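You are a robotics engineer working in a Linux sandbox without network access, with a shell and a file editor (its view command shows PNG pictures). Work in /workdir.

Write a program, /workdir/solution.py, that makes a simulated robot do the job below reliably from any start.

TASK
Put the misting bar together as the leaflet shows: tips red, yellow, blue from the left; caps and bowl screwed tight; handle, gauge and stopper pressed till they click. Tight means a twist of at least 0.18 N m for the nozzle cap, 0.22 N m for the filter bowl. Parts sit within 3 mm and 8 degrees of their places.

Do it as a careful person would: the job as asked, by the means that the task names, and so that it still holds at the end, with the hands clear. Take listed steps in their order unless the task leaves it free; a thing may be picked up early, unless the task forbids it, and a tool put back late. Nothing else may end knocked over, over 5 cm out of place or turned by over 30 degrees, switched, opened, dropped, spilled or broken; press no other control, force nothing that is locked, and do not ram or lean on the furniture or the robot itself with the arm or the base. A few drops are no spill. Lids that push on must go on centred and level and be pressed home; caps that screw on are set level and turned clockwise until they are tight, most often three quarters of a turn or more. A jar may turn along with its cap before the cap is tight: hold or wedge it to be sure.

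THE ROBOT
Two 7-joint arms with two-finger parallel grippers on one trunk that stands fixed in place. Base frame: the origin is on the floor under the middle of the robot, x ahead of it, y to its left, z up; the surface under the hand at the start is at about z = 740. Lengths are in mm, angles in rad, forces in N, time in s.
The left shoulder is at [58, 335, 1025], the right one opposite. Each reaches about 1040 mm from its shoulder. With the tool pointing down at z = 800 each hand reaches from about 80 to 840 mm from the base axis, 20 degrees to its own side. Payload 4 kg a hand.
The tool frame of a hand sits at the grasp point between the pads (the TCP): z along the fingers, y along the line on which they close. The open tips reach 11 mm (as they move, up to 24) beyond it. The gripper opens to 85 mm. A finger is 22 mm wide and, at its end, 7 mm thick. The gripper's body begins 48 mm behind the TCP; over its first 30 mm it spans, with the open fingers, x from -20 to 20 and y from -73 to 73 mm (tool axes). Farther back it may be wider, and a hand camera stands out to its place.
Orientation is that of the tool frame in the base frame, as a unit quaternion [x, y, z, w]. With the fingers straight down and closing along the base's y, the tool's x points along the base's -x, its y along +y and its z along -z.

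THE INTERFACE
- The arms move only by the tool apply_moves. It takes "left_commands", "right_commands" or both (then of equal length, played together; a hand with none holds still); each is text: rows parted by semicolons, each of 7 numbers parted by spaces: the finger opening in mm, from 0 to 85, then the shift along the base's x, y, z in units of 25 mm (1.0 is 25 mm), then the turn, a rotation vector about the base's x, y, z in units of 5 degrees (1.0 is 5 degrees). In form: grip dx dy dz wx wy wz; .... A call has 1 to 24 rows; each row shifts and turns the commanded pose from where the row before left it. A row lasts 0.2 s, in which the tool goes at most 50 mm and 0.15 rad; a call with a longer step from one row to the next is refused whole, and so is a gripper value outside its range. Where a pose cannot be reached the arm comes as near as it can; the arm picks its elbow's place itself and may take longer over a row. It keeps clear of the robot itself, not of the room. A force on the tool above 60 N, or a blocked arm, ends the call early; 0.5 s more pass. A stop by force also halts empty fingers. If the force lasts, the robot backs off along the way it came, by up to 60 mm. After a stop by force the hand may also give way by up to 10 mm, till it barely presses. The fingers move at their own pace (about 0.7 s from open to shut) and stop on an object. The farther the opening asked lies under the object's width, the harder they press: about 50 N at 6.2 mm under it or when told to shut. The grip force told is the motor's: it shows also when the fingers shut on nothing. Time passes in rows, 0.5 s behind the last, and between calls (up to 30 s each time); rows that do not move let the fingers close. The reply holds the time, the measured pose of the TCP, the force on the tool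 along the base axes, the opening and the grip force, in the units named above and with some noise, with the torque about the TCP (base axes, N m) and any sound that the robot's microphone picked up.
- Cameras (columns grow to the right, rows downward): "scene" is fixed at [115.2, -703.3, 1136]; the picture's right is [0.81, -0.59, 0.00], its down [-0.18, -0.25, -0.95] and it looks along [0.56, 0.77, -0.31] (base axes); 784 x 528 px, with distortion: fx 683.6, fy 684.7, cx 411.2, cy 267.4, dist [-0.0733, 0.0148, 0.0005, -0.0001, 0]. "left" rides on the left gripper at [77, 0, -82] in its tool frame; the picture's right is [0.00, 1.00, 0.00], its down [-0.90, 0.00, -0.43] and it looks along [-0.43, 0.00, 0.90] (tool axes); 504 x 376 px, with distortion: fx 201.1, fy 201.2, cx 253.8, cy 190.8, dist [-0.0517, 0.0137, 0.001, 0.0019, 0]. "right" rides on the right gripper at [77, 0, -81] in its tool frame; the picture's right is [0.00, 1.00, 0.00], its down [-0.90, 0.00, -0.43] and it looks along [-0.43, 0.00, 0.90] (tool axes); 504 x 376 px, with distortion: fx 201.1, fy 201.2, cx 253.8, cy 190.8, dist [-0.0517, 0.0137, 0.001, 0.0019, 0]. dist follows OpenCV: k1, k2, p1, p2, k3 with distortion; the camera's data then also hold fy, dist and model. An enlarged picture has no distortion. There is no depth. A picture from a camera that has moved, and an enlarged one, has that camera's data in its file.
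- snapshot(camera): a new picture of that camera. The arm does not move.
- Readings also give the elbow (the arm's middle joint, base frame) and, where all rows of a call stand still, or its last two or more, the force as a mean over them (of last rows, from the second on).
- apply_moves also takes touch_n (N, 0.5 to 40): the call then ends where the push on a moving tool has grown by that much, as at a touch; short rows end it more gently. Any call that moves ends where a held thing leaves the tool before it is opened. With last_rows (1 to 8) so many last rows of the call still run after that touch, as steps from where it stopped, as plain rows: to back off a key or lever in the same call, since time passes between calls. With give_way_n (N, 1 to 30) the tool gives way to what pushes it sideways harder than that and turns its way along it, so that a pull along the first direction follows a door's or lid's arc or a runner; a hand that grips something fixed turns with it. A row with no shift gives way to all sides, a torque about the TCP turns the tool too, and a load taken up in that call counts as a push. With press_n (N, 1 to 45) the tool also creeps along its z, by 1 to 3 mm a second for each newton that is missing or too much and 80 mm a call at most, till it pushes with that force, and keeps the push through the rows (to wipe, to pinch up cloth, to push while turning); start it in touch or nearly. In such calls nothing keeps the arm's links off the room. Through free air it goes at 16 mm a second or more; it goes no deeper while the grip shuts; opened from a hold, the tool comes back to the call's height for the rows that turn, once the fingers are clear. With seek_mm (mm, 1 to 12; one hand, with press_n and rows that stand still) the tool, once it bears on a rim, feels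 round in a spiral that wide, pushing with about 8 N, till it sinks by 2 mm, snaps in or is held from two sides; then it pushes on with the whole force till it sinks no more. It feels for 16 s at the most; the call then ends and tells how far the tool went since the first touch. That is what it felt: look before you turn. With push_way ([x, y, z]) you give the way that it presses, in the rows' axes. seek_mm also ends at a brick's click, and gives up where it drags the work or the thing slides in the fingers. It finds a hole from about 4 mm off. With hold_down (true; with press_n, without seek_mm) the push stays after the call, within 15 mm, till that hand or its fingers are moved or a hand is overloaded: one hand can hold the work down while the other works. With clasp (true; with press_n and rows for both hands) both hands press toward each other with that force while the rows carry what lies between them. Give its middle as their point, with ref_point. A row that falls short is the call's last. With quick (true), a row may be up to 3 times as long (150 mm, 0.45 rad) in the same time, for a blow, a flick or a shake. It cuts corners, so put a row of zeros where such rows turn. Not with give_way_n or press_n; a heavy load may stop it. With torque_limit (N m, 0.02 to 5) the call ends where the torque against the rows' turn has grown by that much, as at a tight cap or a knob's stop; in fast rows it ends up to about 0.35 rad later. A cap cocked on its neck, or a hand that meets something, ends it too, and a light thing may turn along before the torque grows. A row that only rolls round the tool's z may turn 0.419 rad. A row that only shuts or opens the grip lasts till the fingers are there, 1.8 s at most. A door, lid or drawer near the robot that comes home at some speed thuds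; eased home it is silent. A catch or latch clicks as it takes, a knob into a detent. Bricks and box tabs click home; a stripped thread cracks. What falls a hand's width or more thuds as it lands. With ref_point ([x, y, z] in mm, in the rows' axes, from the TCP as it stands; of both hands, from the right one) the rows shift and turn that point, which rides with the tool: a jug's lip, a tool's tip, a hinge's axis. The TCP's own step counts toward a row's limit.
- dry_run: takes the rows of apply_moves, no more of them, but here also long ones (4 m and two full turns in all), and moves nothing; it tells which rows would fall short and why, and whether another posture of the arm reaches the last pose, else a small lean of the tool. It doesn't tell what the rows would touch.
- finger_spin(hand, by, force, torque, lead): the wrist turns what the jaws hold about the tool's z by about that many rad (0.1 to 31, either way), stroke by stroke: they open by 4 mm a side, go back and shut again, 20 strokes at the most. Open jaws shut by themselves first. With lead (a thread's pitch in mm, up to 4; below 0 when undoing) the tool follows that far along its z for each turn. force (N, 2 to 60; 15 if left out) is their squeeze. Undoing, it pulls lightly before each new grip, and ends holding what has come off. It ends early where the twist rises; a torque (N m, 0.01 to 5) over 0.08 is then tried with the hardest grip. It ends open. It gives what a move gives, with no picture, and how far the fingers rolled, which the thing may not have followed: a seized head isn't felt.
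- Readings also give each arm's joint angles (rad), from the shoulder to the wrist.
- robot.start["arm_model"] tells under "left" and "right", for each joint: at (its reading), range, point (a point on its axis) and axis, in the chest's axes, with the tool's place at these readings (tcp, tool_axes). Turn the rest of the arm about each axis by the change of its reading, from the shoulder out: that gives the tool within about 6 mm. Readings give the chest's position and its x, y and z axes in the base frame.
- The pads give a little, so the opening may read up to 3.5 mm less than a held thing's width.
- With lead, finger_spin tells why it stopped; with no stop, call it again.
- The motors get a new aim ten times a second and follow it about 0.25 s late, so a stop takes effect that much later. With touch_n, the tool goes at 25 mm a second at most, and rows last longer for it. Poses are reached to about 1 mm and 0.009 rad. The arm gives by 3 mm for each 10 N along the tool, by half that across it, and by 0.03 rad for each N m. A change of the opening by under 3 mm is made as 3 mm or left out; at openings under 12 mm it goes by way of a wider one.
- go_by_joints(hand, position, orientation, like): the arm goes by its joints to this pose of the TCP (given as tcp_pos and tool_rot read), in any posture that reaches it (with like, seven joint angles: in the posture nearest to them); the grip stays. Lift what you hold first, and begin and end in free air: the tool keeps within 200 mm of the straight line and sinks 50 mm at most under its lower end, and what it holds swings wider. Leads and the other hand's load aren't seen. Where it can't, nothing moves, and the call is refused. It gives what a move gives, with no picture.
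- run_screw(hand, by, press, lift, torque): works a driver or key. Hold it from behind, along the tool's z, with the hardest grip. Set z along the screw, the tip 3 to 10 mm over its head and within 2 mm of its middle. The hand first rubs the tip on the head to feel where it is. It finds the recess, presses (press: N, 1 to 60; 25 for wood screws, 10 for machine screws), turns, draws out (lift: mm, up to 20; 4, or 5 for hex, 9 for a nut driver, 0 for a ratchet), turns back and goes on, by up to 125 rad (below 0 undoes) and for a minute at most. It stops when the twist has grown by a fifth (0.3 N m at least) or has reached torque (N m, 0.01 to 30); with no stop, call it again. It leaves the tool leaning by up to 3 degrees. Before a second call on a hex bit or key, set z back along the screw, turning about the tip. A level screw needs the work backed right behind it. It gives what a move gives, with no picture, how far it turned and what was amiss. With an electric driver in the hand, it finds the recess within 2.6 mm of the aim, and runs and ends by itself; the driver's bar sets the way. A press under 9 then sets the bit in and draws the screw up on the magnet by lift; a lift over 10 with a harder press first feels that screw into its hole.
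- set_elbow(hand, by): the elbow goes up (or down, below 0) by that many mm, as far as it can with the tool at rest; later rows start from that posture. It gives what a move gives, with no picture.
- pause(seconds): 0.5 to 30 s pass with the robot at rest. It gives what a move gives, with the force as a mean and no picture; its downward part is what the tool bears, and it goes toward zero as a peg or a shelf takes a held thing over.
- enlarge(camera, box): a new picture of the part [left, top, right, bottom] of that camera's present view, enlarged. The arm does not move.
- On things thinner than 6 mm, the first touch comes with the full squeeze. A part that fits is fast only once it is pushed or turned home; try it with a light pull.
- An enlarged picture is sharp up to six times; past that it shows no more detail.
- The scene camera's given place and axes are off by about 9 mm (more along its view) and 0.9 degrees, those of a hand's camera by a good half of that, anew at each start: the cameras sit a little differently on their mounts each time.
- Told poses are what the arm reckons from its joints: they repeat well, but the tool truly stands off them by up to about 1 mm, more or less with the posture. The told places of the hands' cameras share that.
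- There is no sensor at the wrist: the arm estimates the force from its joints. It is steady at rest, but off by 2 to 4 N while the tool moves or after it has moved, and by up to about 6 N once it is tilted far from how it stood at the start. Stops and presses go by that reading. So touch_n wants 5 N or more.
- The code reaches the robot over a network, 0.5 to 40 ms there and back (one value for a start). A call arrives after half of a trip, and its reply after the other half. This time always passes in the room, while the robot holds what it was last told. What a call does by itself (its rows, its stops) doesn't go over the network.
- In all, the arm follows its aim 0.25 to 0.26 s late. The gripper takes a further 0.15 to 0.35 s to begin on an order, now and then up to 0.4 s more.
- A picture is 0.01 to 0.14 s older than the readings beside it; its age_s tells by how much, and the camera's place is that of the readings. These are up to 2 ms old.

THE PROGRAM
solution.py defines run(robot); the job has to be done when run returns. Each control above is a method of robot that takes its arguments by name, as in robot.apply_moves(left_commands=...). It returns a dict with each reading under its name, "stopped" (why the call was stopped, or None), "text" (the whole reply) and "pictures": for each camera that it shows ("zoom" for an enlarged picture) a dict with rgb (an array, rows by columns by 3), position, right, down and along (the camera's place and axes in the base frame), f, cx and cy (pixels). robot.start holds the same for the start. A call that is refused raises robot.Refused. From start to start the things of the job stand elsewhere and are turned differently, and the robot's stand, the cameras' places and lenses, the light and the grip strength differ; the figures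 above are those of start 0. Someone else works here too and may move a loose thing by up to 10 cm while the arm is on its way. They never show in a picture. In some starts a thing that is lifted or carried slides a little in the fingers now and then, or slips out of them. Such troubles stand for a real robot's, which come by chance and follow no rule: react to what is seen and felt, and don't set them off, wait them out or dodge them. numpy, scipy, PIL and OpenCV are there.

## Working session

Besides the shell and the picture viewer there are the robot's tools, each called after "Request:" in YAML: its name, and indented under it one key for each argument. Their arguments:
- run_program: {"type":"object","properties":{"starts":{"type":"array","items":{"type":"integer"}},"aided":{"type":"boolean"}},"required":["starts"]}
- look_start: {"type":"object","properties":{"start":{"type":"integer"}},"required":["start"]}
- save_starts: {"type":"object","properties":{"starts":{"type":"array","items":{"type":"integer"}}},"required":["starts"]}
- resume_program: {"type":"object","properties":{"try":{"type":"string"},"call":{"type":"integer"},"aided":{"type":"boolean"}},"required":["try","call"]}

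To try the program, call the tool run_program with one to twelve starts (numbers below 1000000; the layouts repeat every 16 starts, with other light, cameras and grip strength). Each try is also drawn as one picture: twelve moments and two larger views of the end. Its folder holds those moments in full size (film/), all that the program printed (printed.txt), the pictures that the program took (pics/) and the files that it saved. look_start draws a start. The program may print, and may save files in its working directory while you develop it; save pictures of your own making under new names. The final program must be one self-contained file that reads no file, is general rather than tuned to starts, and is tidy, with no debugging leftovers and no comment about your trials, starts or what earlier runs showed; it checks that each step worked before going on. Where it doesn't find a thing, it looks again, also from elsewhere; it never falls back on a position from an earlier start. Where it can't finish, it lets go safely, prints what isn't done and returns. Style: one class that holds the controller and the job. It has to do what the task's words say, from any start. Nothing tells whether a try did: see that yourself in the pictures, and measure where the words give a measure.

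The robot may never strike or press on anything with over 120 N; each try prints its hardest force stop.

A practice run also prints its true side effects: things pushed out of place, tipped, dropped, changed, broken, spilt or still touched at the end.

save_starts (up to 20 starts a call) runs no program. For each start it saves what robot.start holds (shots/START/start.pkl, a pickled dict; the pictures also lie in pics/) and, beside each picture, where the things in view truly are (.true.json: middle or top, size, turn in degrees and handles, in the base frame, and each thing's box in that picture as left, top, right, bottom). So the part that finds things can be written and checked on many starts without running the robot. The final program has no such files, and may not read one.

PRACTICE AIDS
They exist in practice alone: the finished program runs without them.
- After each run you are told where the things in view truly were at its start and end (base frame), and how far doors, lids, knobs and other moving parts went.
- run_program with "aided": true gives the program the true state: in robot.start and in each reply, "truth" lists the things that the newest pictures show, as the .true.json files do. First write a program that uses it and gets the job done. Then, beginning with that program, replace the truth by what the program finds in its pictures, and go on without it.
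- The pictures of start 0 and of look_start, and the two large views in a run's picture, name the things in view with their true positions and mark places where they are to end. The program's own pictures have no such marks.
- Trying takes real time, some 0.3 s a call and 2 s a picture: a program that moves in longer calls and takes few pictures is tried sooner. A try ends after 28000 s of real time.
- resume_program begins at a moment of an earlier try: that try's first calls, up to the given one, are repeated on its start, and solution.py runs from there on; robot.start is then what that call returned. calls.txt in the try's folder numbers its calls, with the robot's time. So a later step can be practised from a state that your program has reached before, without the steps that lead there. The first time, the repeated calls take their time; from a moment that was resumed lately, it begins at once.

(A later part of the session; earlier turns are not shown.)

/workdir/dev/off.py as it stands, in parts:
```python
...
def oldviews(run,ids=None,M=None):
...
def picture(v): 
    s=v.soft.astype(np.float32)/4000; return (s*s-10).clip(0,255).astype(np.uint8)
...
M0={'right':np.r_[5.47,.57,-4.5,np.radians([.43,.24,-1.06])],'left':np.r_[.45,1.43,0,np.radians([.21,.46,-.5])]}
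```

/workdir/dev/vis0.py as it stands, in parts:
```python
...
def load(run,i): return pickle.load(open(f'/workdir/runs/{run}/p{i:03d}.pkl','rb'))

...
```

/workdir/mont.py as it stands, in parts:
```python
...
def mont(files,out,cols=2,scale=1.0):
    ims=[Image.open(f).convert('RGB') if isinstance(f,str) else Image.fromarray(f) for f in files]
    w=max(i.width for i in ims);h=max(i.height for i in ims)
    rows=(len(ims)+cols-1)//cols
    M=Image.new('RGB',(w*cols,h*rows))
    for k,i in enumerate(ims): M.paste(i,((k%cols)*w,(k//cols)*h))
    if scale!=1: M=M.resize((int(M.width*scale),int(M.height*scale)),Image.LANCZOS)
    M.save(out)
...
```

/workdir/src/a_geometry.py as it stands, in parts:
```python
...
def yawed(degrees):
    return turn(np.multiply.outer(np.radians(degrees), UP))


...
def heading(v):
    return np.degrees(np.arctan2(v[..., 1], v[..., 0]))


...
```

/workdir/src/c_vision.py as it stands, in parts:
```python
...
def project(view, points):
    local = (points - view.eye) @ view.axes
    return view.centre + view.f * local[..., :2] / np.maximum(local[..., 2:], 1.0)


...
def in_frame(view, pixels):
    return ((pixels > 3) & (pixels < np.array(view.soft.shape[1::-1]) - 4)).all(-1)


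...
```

View /workdir/start0/pics/000_scene.png

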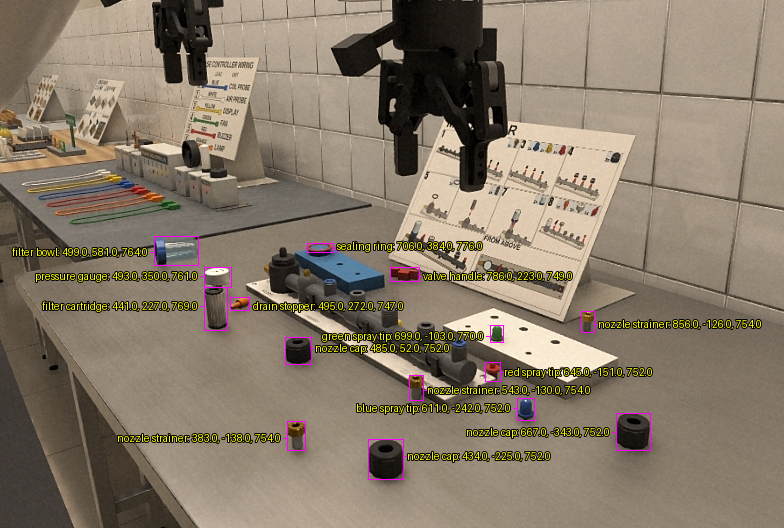

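```bash
cd /workdir; cat t1.py; python3 t1.py 0; cat mont.py; ls runs; ls runs/008_start113 | head -20; cat dev/e5.py | head -40
```

```text
import pickle,json,glob
import sys
for s in map(int,sys.argv[1:]):
    th={}
    for c in ['scene','left','right']:
        d=json.load(open(f'shots/{s}/pics/000_{c}.true.json'))
        for t in d['things']:
            th[(t['name'],tuple(t['centre']))]=t
    st=pickle.load(open(f'shots/{s}/start.pkl','rb'))
    print('START',s,st['left_tcp_pos'],st['right_tcp_pos'],st['pictures']['scene']['position'],st['pictures']['scene']['along'], st['chest position'])
    for k in sorted(th):
        t=th[k]
        print('   %-18s'%t['name'],[int(v) for v in t['centre']],int(t['yaw']),t['tilt'],[int(v) for v in t['foot_top_z']], {a:b for a,b in t.items() if a not in('name','centre','yaw','tilt','foot_top_z','size','box')} or '')
START 0 [418.9, 190.3, 1104.3] [489.5, -234.8, 1031.7] [ 115.2 -703.3 1136. ] [ 0.5575  0.7695 -0.3116] [-0.1, 0.2, 1024.8]
   blue spray tip     [611, -242, 752] -110 0 [740, 764] 
   drain stopper      [495, 272, 747] -161 90 [740, 755] 
   filter bowl        [499, 581, 764] 80 91 [738, 790] 
   filter cartridge   [441, 227, 769] 106 0 [740, 798] 
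   green spray tip    [699, -103, 770] -88 0 [758, 782] 
   nozzle cap         [434, -225, 752] 179 0 [740, 765] 
   nozzle cap         [485, 52, 752] -56 0 [740, 765] 
   nozzle cap         [667, -343, 752] -79 0 [740, 765] 
   nozzle strainer    [383, -138, 754] -40 0 [740, 768] 
   nozzle strainer    [543, -130, 754] -3 0 [740, 768] 
   nozzle strainer    [856, -126, 754] 141 0 [740, 768] 
   pressure gauge     [493, 350, 761] -75 0 [740, 782] 
   red spray tip      [645, -151, 752] -160 180 [740, 764] 
   sealing ring       [706, 384, 776] -93 0 [774, 778] 
   valve handle       [786, 223, 749] -148 0 [740, 759] 
   yellow spray tip   [615, 6, 764] -42 0 [752, 776] 
import sys
from PIL import Image
def mont(files,out,cols=2,scale=1.0):
    ims=[Image.open(f).convert('RGB') if isinstance(f,str) else Image.fromarray(f) for f in files]
    w=max(i.width for i in ims);h=max(i.height for i in ims)
    rows=(len(ims)+cols-1)//cols
    M=Image.new('RGB',(w*cols,h*rows))
    for k,i in enumerate(ims): M.paste(i,((k%cols)*w,(k//cols)*h))
    if scale!=1: M=M.resize((int(M.width*scale),int(M.height*scale)),Image.LANCZOS)
    M.save(out)
if __name__=='__main__':
    mont(sys.argv[4:],sys.argv[1],int(sys.argv[2]),float(sys.argv[3]))
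002_start0
003_start0
005_start0
006_start0
007_start0
007_start16
007_start32
007_start48
008_start113
008_start114
008_start115
008_start116
008_start128
008_start144
008_start16
008_start32
008_start48
008_start64
008_start80
008_start96
009_start117
009_start118
009_start119
009_start120
009_start121
009_start122
009_start16
009_start32
009_start48
009_start64
009_start80
009_start96
010_start160
010_start176
010_start192
010_start208
010_start224
010_start240
011_start256
011_start272
011_start288
011_start304
011_start320
011_start336
012_start352
012_start368
012_start384
012_start400
012_start416
012_start432
calls.txt
film
film.png
p000.pkl
p000.png
p001.pkl
p001.png
p002.pkl
p002.png
p003.pkl
p003.png
p004.pkl
p004.png
p005.pkl
p005.png
p006.pkl
p006.png
p007.pkl
p007.png
p008.pkl
def unit(v): v=np.array(v,float); return v/np.linalg.norm(v)
def toolR(z,x):
    z=unit(z); x=np.array(x,float); x=unit(x-z*(x@z)); return np.stack([x,np.cross(z,x),z],1)
def both(d,P,R):
    r={h:d.rows(h,[P[0],P[1]*s,P[2]],R,85) for h,s in (('left',1),('right',-1))}; n=max(map(len,r.values()))
    for h in r: r[h]+=['85 0 0 0 0 0 0']*(n-len(r[h]))
    d.call('apply_moves',left_commands=';'.join(r['left']),right_commands=';'.join(r['right'])); print(d.pos('left'),d.pos('right'),d.st['left_joint angles'],d.st['right_joint angles'])
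def survey(d):
    for P,R in (((450,400,1080),DOWN),((500,130,1080),DOWN),((700,280,1060),ry(-15)@DOWN)):
        both(d,P,R)
        for h in ('left','right'):
            d.snap(h,'wide')
            for y in (0,105):
                for x in (0,152,304): d.zoom(h,[x,y,x+200,y+149],'tile')
def still(d,h,tag='rest',n=2,**kw): return cmd(d,h,[(d.grip[h],0,0,0)]*n,tag,**kw)
def where(d,h,name,xy):
    d.snap(h); c=[t for t in d.last['truth'] if name in t['name']]; c.sort(key=lambda t:np.hypot(*(np.array(t['centre'][:2])-xy))); return c[0]
def top_pick(d,h,name,xy,top,depth,w,g,R=DOWN,carry=900,lift=45):
    z=top-depth+tipz(w)
    d.move(h,[*xy,max(z+60,carry)],R,w+14); d.move(h,[*xy,z+30],R); t=where(d,h,name,xy); print(t)
    if np.hypot(*(np.array(t['centre'][:2])-xy))>3: xy=t['centre'][:2]; d.move(h,[*xy,z+30],R)
    d.move(h,[*xy,z],R,step=15); cmd(d,h,[(g,0,0,0)],'close'); zoomat(d,h,[*xy,top-depth/2],70,'closed')
    d.move(h,[*xy,z+20],R,step=lift); show(d,h); d.move(h,[*xy,carry],R); return z
def lower(d,h,mm,step=4,touch=6):
    n=int(mm/step)
    while n>0:
        r=cmd(d,h,[(d.grip[h],0,0,-step)]*min(n,24),'down',touch_n=touch); n-=24
        if r['stopped']: break
def release(d,h,g): cmd(d,h,[(g,0,0,0)],'open'); cmd(d,h,[(g,0,0,20)]*3,'up')
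N3=np.array([593.4,-84.7]);FI=np.array([582.4,280.8]);GA=np.array([586.8,138.8]);VA=np.array([584.8,205.9]);DR=np.array([595.2,-145.0])
def screw(d,h,name,near,w,g,strip,lim=.35):
    for i in range(5):
        cmd(d,h,[(g,0,0,0)],'shut')
        r=cmd(d,h,[(g,0,0,0,0,0,-12)]*24,'roll',press_n=4,torque_limit=lim); zoomat(d,h,near,70); truth(d,name,near)
        if r['stopped']: break
        cmd(d,h,[(w+14,0,0,0)],'open'); cmd(d,h,[(w+14,0,0,0,0,0,18)]*16,'back')
    still(d,h); y=[]
    cmd(d,h,[(w+14,0,0,0)],'open'); cmd(d,h,[(w+14,0,0,0,0,0,10)]*int((i*0+9)),'back'); still(d,h); zoomat(d,h,near,70); truth(d,name,near); cmd(d,h,[(g,0,0,0)],'shut')
    for i in range(6): cmd(d,h,[(g,0,0,0,0,0,-4),(g,0,0,0),(g,0,0,0)],'fine'); zoomat(d,h,near,70); truth(d,name,near)
    for i in range(strip): cmd(d,h,[(0,0,0,0,0,0,-6),(0,0,0,0),(0,0,0,0)],'hard'); zoomat(d,h,near,70); truth(d,name,near)
```

```bash
cd /workdir; mkdir -p v; python3 mont.py v/a.png 3 1 runs/008_start116/p0{00,07,14,21,28,35}.png; python3 mont.py v/b.png 3 1 runs/008_start116/p0{15,16,17,18,19,20}.png; python3 t1.py 4
```

```text
START 4 [461.7, 286.8, 1078.0] [446.6, -109.0, 1110.9] [ 360.7 -811.3 1394.7] [ 0.1783  0.8062 -0.5641] [0.0, 0.1, 1024.7]
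   blue spray tip     [639, -360, 752] -102 0 [740, 764] 
   drain stopper      [442, 159, 747] 7 90 [740, 755] 
   filter bowl        [757, 406, 764] 146 91 [738, 790] 
   filter cartridge   [520, 304, 769] 76 0 [740, 798] 
   gauge holder       [644, 247, 758] -84 0 [740, 776] 
   nozzle cap         [289, -178, 752] 88 0 [740, 765] 
   nozzle cap         [350, -113, 752] -35 0 [740, 765] 
   nozzle cap         [459, -63, 752] -82 0 [740, 765] 
   nozzle strainer    [483, -174, 754] -33 0 [740, 768] 
   nozzle strainer    [489, 84, 753] 162 37 [736, 771] 
   nozzle strainer    [730, 170, 754] 150 0 [740, 768] 
   pressure gauge     [438, 64, 761] -161 0 [740, 782] 
   red spray tip      [690, -325, 752] -16 0 [740, 764] 
   sealing ring       [637, 314, 776] -84 0 [774, 778] 
   valve handle       [719, 304, 749] 10 0 [740, 759] 
   yellow spray tip   [764, -120, 752] -172 0 [740, 764] 
```

View /workdir/v/a.png

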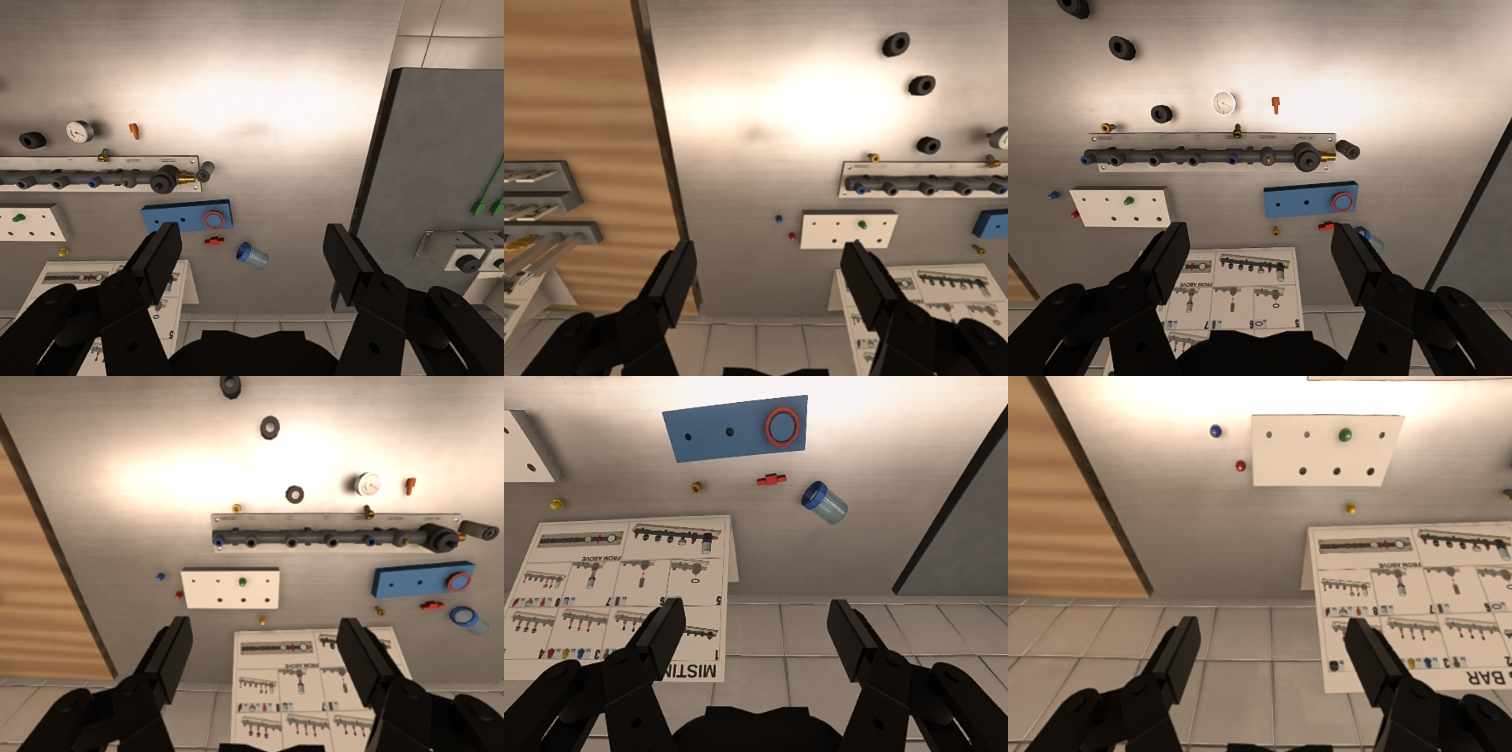

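View /workdir/v/b.png

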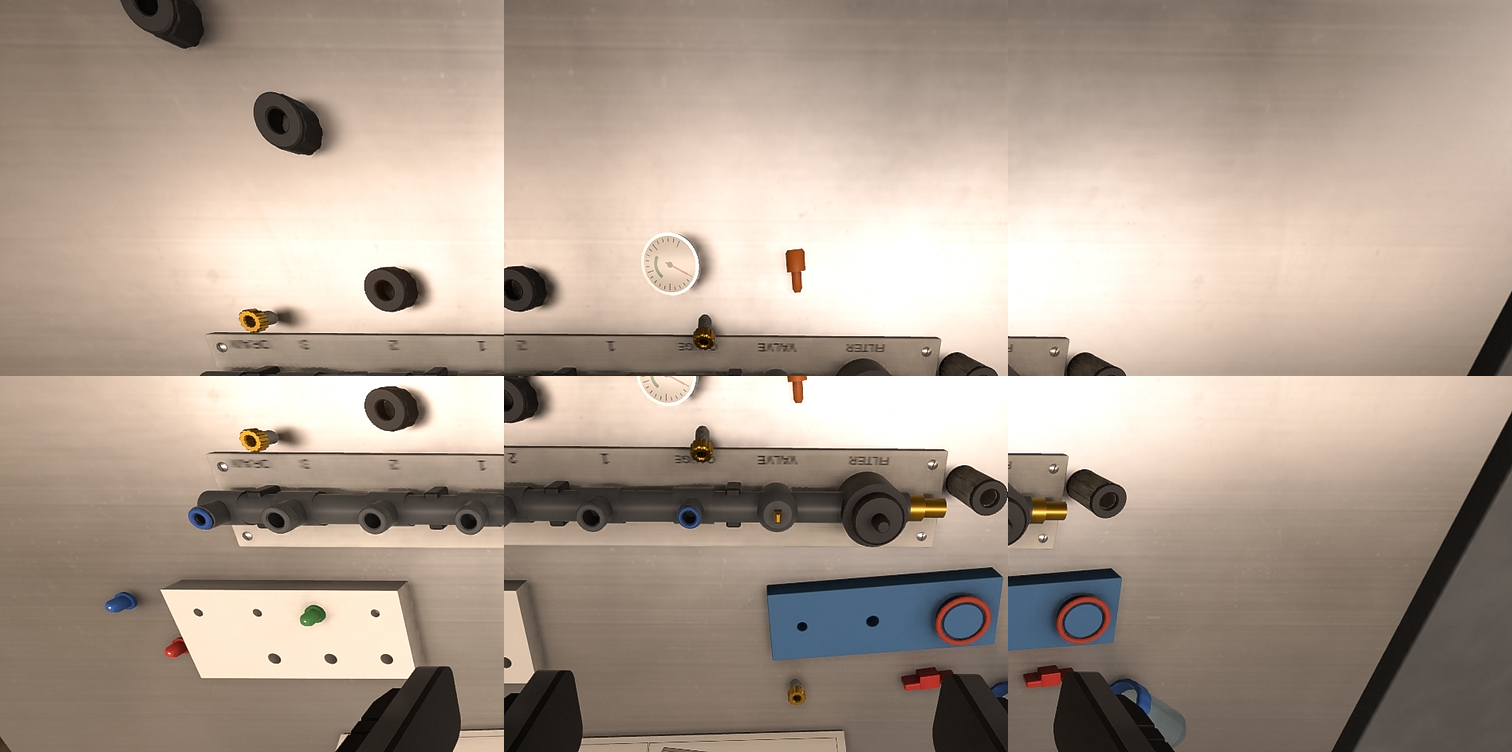

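```bash
cd /workdir; cat > t15.py <<'E'
import json,glob,pickle,collections
S=collections.defaultdict(list)
for s in range(16):
    th={}
    for c in ['scene','left','right']:
        d=json.load(open(f'shots/{s}/pics/000_{c}.true.json'))
        for t in d['things']: th[(t['name'],tuple(t['centre']))]=t
    for (n,c),t in th.items(): S[n].append((s,[int(v) for v in c],t['size'],int(t['yaw']),t['tilt']))
for n in S:
    print(n,len(S[n]),S[n][0])
for n in S:
    if n in('sealing ring','gauge holder') or len(S[n])<12: print(n,[(s,c,y) for s,c,_,y,_ in S[n]])
for n in ('drain stopper','filter bowl','valve handle','pressure gauge','filter cartridge'): print(n,[(s,c,t) for s,c,_,y,t in S[n]])
for n in S:
    if 'tip' in n or 'strainer' in n or 'cap' in n: print(n,[(s,c,t) for s,c,_,y,t in S[n] if t>3 or c[2]>757 or c[0]>850])
E
python3 t15.py
```

```text
nozzle strainer 48 (0, [543, -130, 754], [18.0, 17.0, 28.0], -3, 0)
red spray tip 16 (0, [645, -151, 752], [18.0, 18.0, 24.0], -160, 180)
yellow spray tip 16 (0, [615, 6, 764], [18.0, 18.0, 24.0], -42, 0)
blue spray tip 16 (0, [611, -242, 752], [18.0, 18.0, 24.0], -110, 0)
sealing ring 16 (0, [706, 384, 776], [49.0, 48.0, 4.0], -93, 0)
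filter cartridge 16 (0, [441, 227, 769], [28.0, 26.0, 58.0], 106, 0)
nozzle cap 48 (0, [434, -225, 752], [34.0, 32.0, 25.0], 179, 0)
filter bowl 16 (0, [499, 581, 764], [51.0, 50.0, 76.0], 80, 91)
valve handle 16 (0, [786, 223, 749], [16.0, 52.0, 19.0], -148, 0)
pressure gauge 16 (0, [493, 350, 761], [42.0, 42.0, 42.0], -75, 0)
drain stopper 16 (0, [495, 272, 747], [15.0, 15.0, 32.0], -161, 90)
green spray tip 6 (0, [699, -103, 770], [18.0, 18.0, 24.0], -88, 0)
gauge holder 8 (3, [756, 212, 758], [210.0, 70.0, 36.0], -92, 0)
sealing ring [(0, [706, 384, 776], -93), (1, [722, 216, 776], -72), (2, [754, 4, 776], -91), (3, [758, 280, 776], -92), (4, [637, 314, 776], -84), (5, [729, 277, 776], -106), (6, [697, 253, 776], -78), (7, [703, 148, 776], -85), (8, [709, 287, 776], -92), (9, [749, 393, 776], -69), (10, [719, 530, 776], -92), (11, [684, 400, 776], -84), (12, [829, 117, 776], -97), (13, [737, 423, 776], -83), (14, [694, 438, 776], -75), (15, [814, 153, 776], -82)]
green spray tip [(0, [699, -103, 770], -88), (2, [632, -347, 770], -99), (11, [658, -60, 770], -97), (12, [707, -280, 770], -99), (14, [661, 5, 770], -88), (15, [681, -330, 770], -104)]
gauge holder [(3, [756, 212, 758], -92), (4, [644, 247, 758], -84), (5, [710, 211, 758], -106), (6, [712, 187, 758], -78), (7, [709, 80, 758], -85), (8, [706, 219, 758], -92), (10, [716, 462, 758], -92), (13, [745, 355, 758], -83)]
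drain stopper [(0, [495, 272, 747], 90), (1, [936, -91, 747], 90), (2, [701, -238, 747], 90), (3, [701, 70, 747], 90), (4, [442, 159, 747], 90), (5, [809, 62, 747], 90), (6, [663, 325, 747], 90), (7, [506, -252, 747], 90), (8, [475, 158, 747], 90), (9, [517, 163, 747], 90), (10, [563, 518, 747], 90), (11, [769, 382, 747], 90), (12, [526, 207, 747], 90), (13, [770, 178, 747], 90), (14, [598, 446, 747], 90), (15, [778, -20, 747], 90)]
filter bowl [(0, [499, 581, 764], 91), (1, [764, 351, 764], 91), (2, [541, 242, 764], 91), (3, [488, 331, 764], 91), (4, [757, 406, 764], 91), (5, [375, 186, 764], 91), (6, [614, 480, 764], 91), (7, [429, 53, 764], 91), (8, [368, 254, 764], 91), (9, [484, 366, 764], 91), (10, [544, 634, 764], 91), (11, [520, 508, 764], 91), (12, [832, 261, 764], 91), (13, [647, 423, 764], 91), (14, [431, 324, 764], 91), (15, [664, 301, 764], 91)]
valve handle [(0, [786, 223, 749], 0), (1, [543, -72, 749], 0), (2, [648, -186, 749], 0), (3, [524, 163, 749], 0), (4, [719, 304, 749], 0), (5, [553, 352, 749], 0), (6, [459, -90, 749], 0), (7, [563, 259, 749], 0), (8, [693, 66, 749], 0), (9, [827, 121, 749], 0), (10, [465, 307, 749], 0), (11, [476, 284, 749], 0), (12, [754, 165, 749], 0), (13, [588, -61, 749], 0), (14, [759, 219, 749], 0), (15, [678, 190, 749], 0)]
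pressure gauge [(0, [493, 350, 761], 0), (1, [486, 454, 761], 0), (2, [662, -91, 761], 0), (3, [768, 46, 761], 0), (4, [438, 64, 761], 0), (5, [491, 136, 761], 0), (6, [533, 284, 761], 0), (7, [792, -26, 761], 0), (8, [434, 20, 761], 0), (9, [653, 385, 761], 0), (10, [467, 514, 761], 0), (11, [458, 129, 761], 0), (12, [501, -3, 761], 0), (13, [562, 495, 761], 0), (14, [667, 537, 761], 0), (15, [695, -180, 761], 0)]
filter cartridge [(0, [441, 227, 769], 0), (1, [500, 196, 769], 0), (2, [493, 52, 769], 0), (3, [563, 254, 769], 0), (4, [520, 304, 769], 0), (5, [471, 333, 769], 0), (6, [404, 76, 769], 0), (7, [369, 254, 769], 0), (8, [787, 121, 769], 0), (9, [457, 190, 769], 0), (10, [356, 408, 769], 0), (11, [397, 324, 769], 0), (12, [748, 430, 769], 0), (13, [548, 182, 769], 0), (14, [644, 216, 769], 0), (15, [442, 21, 769], 0)]
nozzle strainer [(0, [856, -126, 754], 0), (4, [489, 84, 753], 37), (9, [870, 191, 754], 0), (10, [943, -35, 754], 0), (12, [851, -208, 754], 0), (13, [1017, -78, 754], 0), (15, [860, -189, 754], 0)]
red spray tip [(0, [645, -151, 752], 180), (1, [659, -288, 748], 102), (2, [760, -424, 748], 102), (3, [596, -268, 748], 102), (6, [804, -251, 770], 0), (9, [736, -99, 764], 0), (13, [634, -79, 764], 0), (14, [813, -119, 748], 102), (15, [634, -384, 752], 20)]
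yellow spray tip [(0, [615, 6, 764], 0), (6, [666, -193, 764], 0), (8, [620, -130, 750], 42), (12, [677, -71, 764], 0)]
blue spray tip [(5, [856, -215, 752], 0), (8, [621, -363, 748], 102), (13, [765, -194, 770], 0), (15, [799, -448, 748], 102)]
nozzle cap [(1, [879, 4, 752], 0)]
green spray tip [(0, [699, -103, 770], 0), (2, [632, -347, 770], 0), (11, [658, -60, 770], 0), (12, [707, -280, 770], 0), (14, [661, 5, 770], 0), (15, [681, -330, 770], 0)]
```

```bash
cd /workdir; cat > t16.py <<'E'
exec(open('dev/off.py').read())
vs,T=oldviews('005_start0',None,M0)
O=np.array([595.2,-145.0,740]); R=yawed(heading(np.array([582.4,280.8])-O[:2])-90)
for v in vs: print(v.n,v.hand,round(v.f),((v.eye-O)@R).round(),(v.axes[:,2]@R).round(2),end=' | ')
E
python3 t16.py
```

```text
0 right 1188 [-73.   4. 216.] [ 0.42 -0.01 -0.91] | 1 right 1177 [-73.   3. 216.] [ 0.42 -0.01 -0.91] | 2 right 201 [-72.   3. 216.] [ 0.42 -0.01 -0.91] | 3 right 1197 [-44. -66. 216.] [ 0.23  0.36 -0.9 ] | 4 right 1182 [-44. -66. 217.] [ 0.23  0.36 -0.9 ] | 5 right 201 [-44. -66. 217.] [ 0.23  0.36 -0.9 ] | 6 right 1197 [-85. -79. 299.] [ 0.3   0.29 -0.91] | 7 right 1194 [-84. -79. 299.] [ 0.3   0.29 -0.91] | 8 right 201 [-84. -79. 299.] [ 0.3   0.29 -0.91] | 9 right 1197 [-45.  53. 216.] [ 0.29 -0.3  -0.91] | 10 right 1146 [-45.  53. 216.] [ 0.29 -0.3  -0.91] | 11 right 201 [-45.  53. 216.] [ 0.29 -0.3  -0.91] | 12 right 1188 [ 10.  69. 216.] [-0.01 -0.43 -0.9 ] | 13 right 1091 [ 10.  69. 216.] [-0.01 -0.43 -0.9 ] | 14 right 201 [ 10.  69. 216.] [-0.01 -0.43 -0.9 ] | 15 right 1188 [-142.    4.  158.] [ 0.82 -0.02 -0.57] | 16 right 1188 [-141.    5.  158.] [ 0.82 -0.02 -0.57] | 17 right 201 [-141.    5.  158.] [ 0.82 -0.02 -0.57] | 18 right 1188 [  0.   0. 233.] [ 0.    0.01 -1.  ] | 19 right 1189 [  0.   0.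 232.] [ 0.  0. -1.] | 20 right 201 [  0.   1. 232.] [ 0.  0. -1.] | 21 right 1188 [-142.    5.  361.] [ 0.42 -0.01 -0.91] | 22 right 1196 [-141.    5.  361.] [ 0.42 -0.01 -0.91] | 23 right 201 [-141.    5.  361.] [ 0.42 -0.01 -0.91] | 24 right 1131 [-71.  24. 219.] [ 0.42 -0.01 -0.91] | 25 right 1184 [-290. -106.  139.] [ 0.72  0.39 -0.57] | 26 right 1151 [ 28.  -1. 216.] [ 0.42 -0.01 -0.91] | 27 right 1184 [-189. -130.  137.] [ 0.72  0.39 -0.57] | 28 right 1149 [ -7. -90. 217.] [ 0.42 -0.01 -0.91] | 29 right 1192 [-226. -218.  137.] [ 0.72  0.38 -0.57] | 30 right 1149 [-184.  -68.  216.] [ 0.42 -0.01 -0.91] | 31 right 1196 [-337. -156.  163.] [ 0.67  0.26 -0.7 ] | 32 right 1149 [-232.   20.  220.] [ 0.42 -0.01 -0.91] | 33 right 1196 [-373.  -59.  171.] [ 0.65  0.23 -0.72] | 34 right 1169 [  5. 156. 230.] [ 0.42 -0.01 -0.91] | 35 right 1184 [-216.   28.  147.] [ 0.72  0.39 -0.57] | 36 left 1196 [-72. 281. 211.] [ 0.43 -0.01 -0.9 ] | 37 left 1175 [-72. 281. 211.] [ 0.43 -0.01 -0.9 ] | 38 left 1036 [-72. 281. 211.] [ 0.43 -0.01 -0.9 ] | 39 left 201 [-72. 281. 211.] [ 0.43 -0.   -0.9 ] | 40 left 1197 [-33. 343. 210.] [ 0.19 -0.38 -0.9 ] | 41 left 1180 [-33. 343. 210.] [ 0.19 -0.38 -0.9 ] | 42 left 896 [-33. 343. 210.] [ 0.19 -0.38 -0.9 ] | 43 left 201 [-33. 343. 210.] [ 0.19 -0.38 -0.9 ] | 44 left 1188 [-77. 359. 292.] [ 0.3 -0.3 -0.9] | 45 left 1189 [-77. 359. 291.] [ 0.3 -0.3 -0.9] | 46 left 1180 [-77. 359. 291.] [ 0.3  -0.31 -0.9 ] | 47 left 201 [-77. 359. 291.] [ 0.3  -0.31 -0.9 ] | 48 left 1196 [-53. 228. 210.] [ 0.31  0.3  -0.9 ] | 49 left 1098 [-53. 229. 210.] [ 0.31  0.3  -0.9 ] | 50 left 1149 [-53. 229. 210.] [ 0.31  0.3  -0.9 ] | 51 left 201 [-53. 229. 210.] [ 0.31  0.3  -0.9 ] | 52 left 1188 [ -4. 207. 210.] [ 0.    0.42 -0.91] | 53 left 1050 [ -4. 207. 210.] [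 0.    0.42 -0.91] | 54 left 1185 [ -4. 206. 210.] [ 0.    0.42 -0.91] | 55 left 201 [ -4. 206. 210.] [ 0.    0.42 -0.91] | 56 left 1188 [-140.  283.  154.] [ 0.82 -0.02 -0.57] | 57 left 1175 [-140.  283.  154.] [ 0.82 -0.02 -0.57] | 58 left 1036 [-139.  283.  154.] [ 0.82 -0.02 -0.57] | 59 left 201 [-139.  283.  154.] [ 0.82 -0.02 -0.57] | 60 left 1187 [ -1. 278. 227.] [ 0.    0.01 -1.  ] | 61 left 1161 [ -1. 278. 227.] [ 0.    0.01 -1.  ] | 62 left 1047 [ -1. 278. 226.] [ 0.    0.01 -1.  ] | 63 left 201 [ -1. 278. 227.] [ 0.01  0.01 -1.  ] | 64 left 1188 [-142.  283.  354.] [ 0.43 -0.   -0.9 ] | 65 left 1189 [-142.  283.  355.] [ 0.43 -0.   -0.9 ] | 66 left 1192 [-142.  283.  355.] [ 0.43 -0.   -0.9 ] | 67 left 201 [-142.  283.  354.] [ 0.43 -0.   -0.9 ] | 68 left 798 [-23. 400. 290.] [ 0.42 -0.01 -0.91] | 69 left 1143 [-244.  548.  188.] [ 0.71 -0.43 -0.56] | 70 left 996 [101. 527. 263.] [ 0.43 -0.01 -0.9 ] | 71 left 1194 [-113.  675.  164.] [ 0.71 -0.43 -0.56] | 72 left 885 [-164.  376.  258.] [ 0.42  0.   -0.91] | 73 left 1088 [-326.  485.  188.] [ 0.66 -0.31 -0.68] | 74 left 654 [-96. 729. 251.] [ 0.43 -0.01 -0.9 ] | 75 left 746 [-218.  807.  203.] [ 0.62 -0.22 -0.75] | 76 left 1094 [123. 423. 232.] [ 0.47 -0.03 -0.88] | 77 left 1194 [-38. 511. 136.] [ 0.71 -0.43 -0.56] | 78 left 981 [-107.  498.  249.] [ 0.42 -0.01 -0.91] | 79 left 1184 [-327.  646.  149.] [ 0.71 -0.43 -0.56] | 80 left 1170 [-108.  420.  237.] [ 0.42 -0.01 -0.91] | 81 left 1192 [-298.  546.  151.] [ 0.69 -0.36 -0.63] | 
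```

```bash
cd /workdir; cat > t16.py <<'E'
exec(open('dev/off.py').read())
vs,T=oldviews('005_start0',[20,63,17,59,60,61,62,56,57,58,15,16,18,19,34,35],M0); V={v.n:v for v in vs}
O=np.array([595.2,-145.0,740]); R=yawed(heading(np.array([582.4,280.8])-O[:2])-90)
def ortho(ids,s0,s1,mode,lev,k=5):
    a=np.arange(-45,45,1/k) if mode=='top' else np.arange(90,0,-1/k); s=np.arange(s0,s1,1/k); A,S=np.meshgrid(a,s,indexing='ij')
    P=np.stack([A,S,0*A+lev] if mode=='top' else [0*A+lev,S,A],-1)@R.T+O; im=np.zeros(A.shape+(3,),np.uint8)
    for i in ids:
        v=V[i]; u=project(v,P); ok=in_frame(v,u); w=cv2.remap(picture(v),u.astype(np.float32),None,cv2.INTER_CUBIC); im[ok]=w[ok]
    im=(255*(im/255.)**.6).astype(np.uint8)
    for x in range(int(np.ceil(s0/10))*10,s1,10):
        cv2.line(im,(int((x-s0)*k),0),(int((x-s0)*k),12),(255,0,0)); 
        if x%20==0: cv2.putText(im,str(x),(int((x-s0)*k)-12,25),0,.4,(255,0,0))
    for y in range(-40,90,10):
        r=np.argmin(abs(a-y))
        if abs(a[r]-y)<1: im[r,::8]=(0,255,0); cv2.putText(im,str(y),(0,r),0,.4,(255,0,0))
    return im
mont([ortho([20,18,19],-40,230,'top',31),ortho([63,60,61,62],230,500,'top',31),ortho([17,15,16],-40,230,'side',0),ortho([59,56,57,58],230,500,'side',0)],'v/a.png',1)
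E
python3 t16.py
```

```text
(no output)
```

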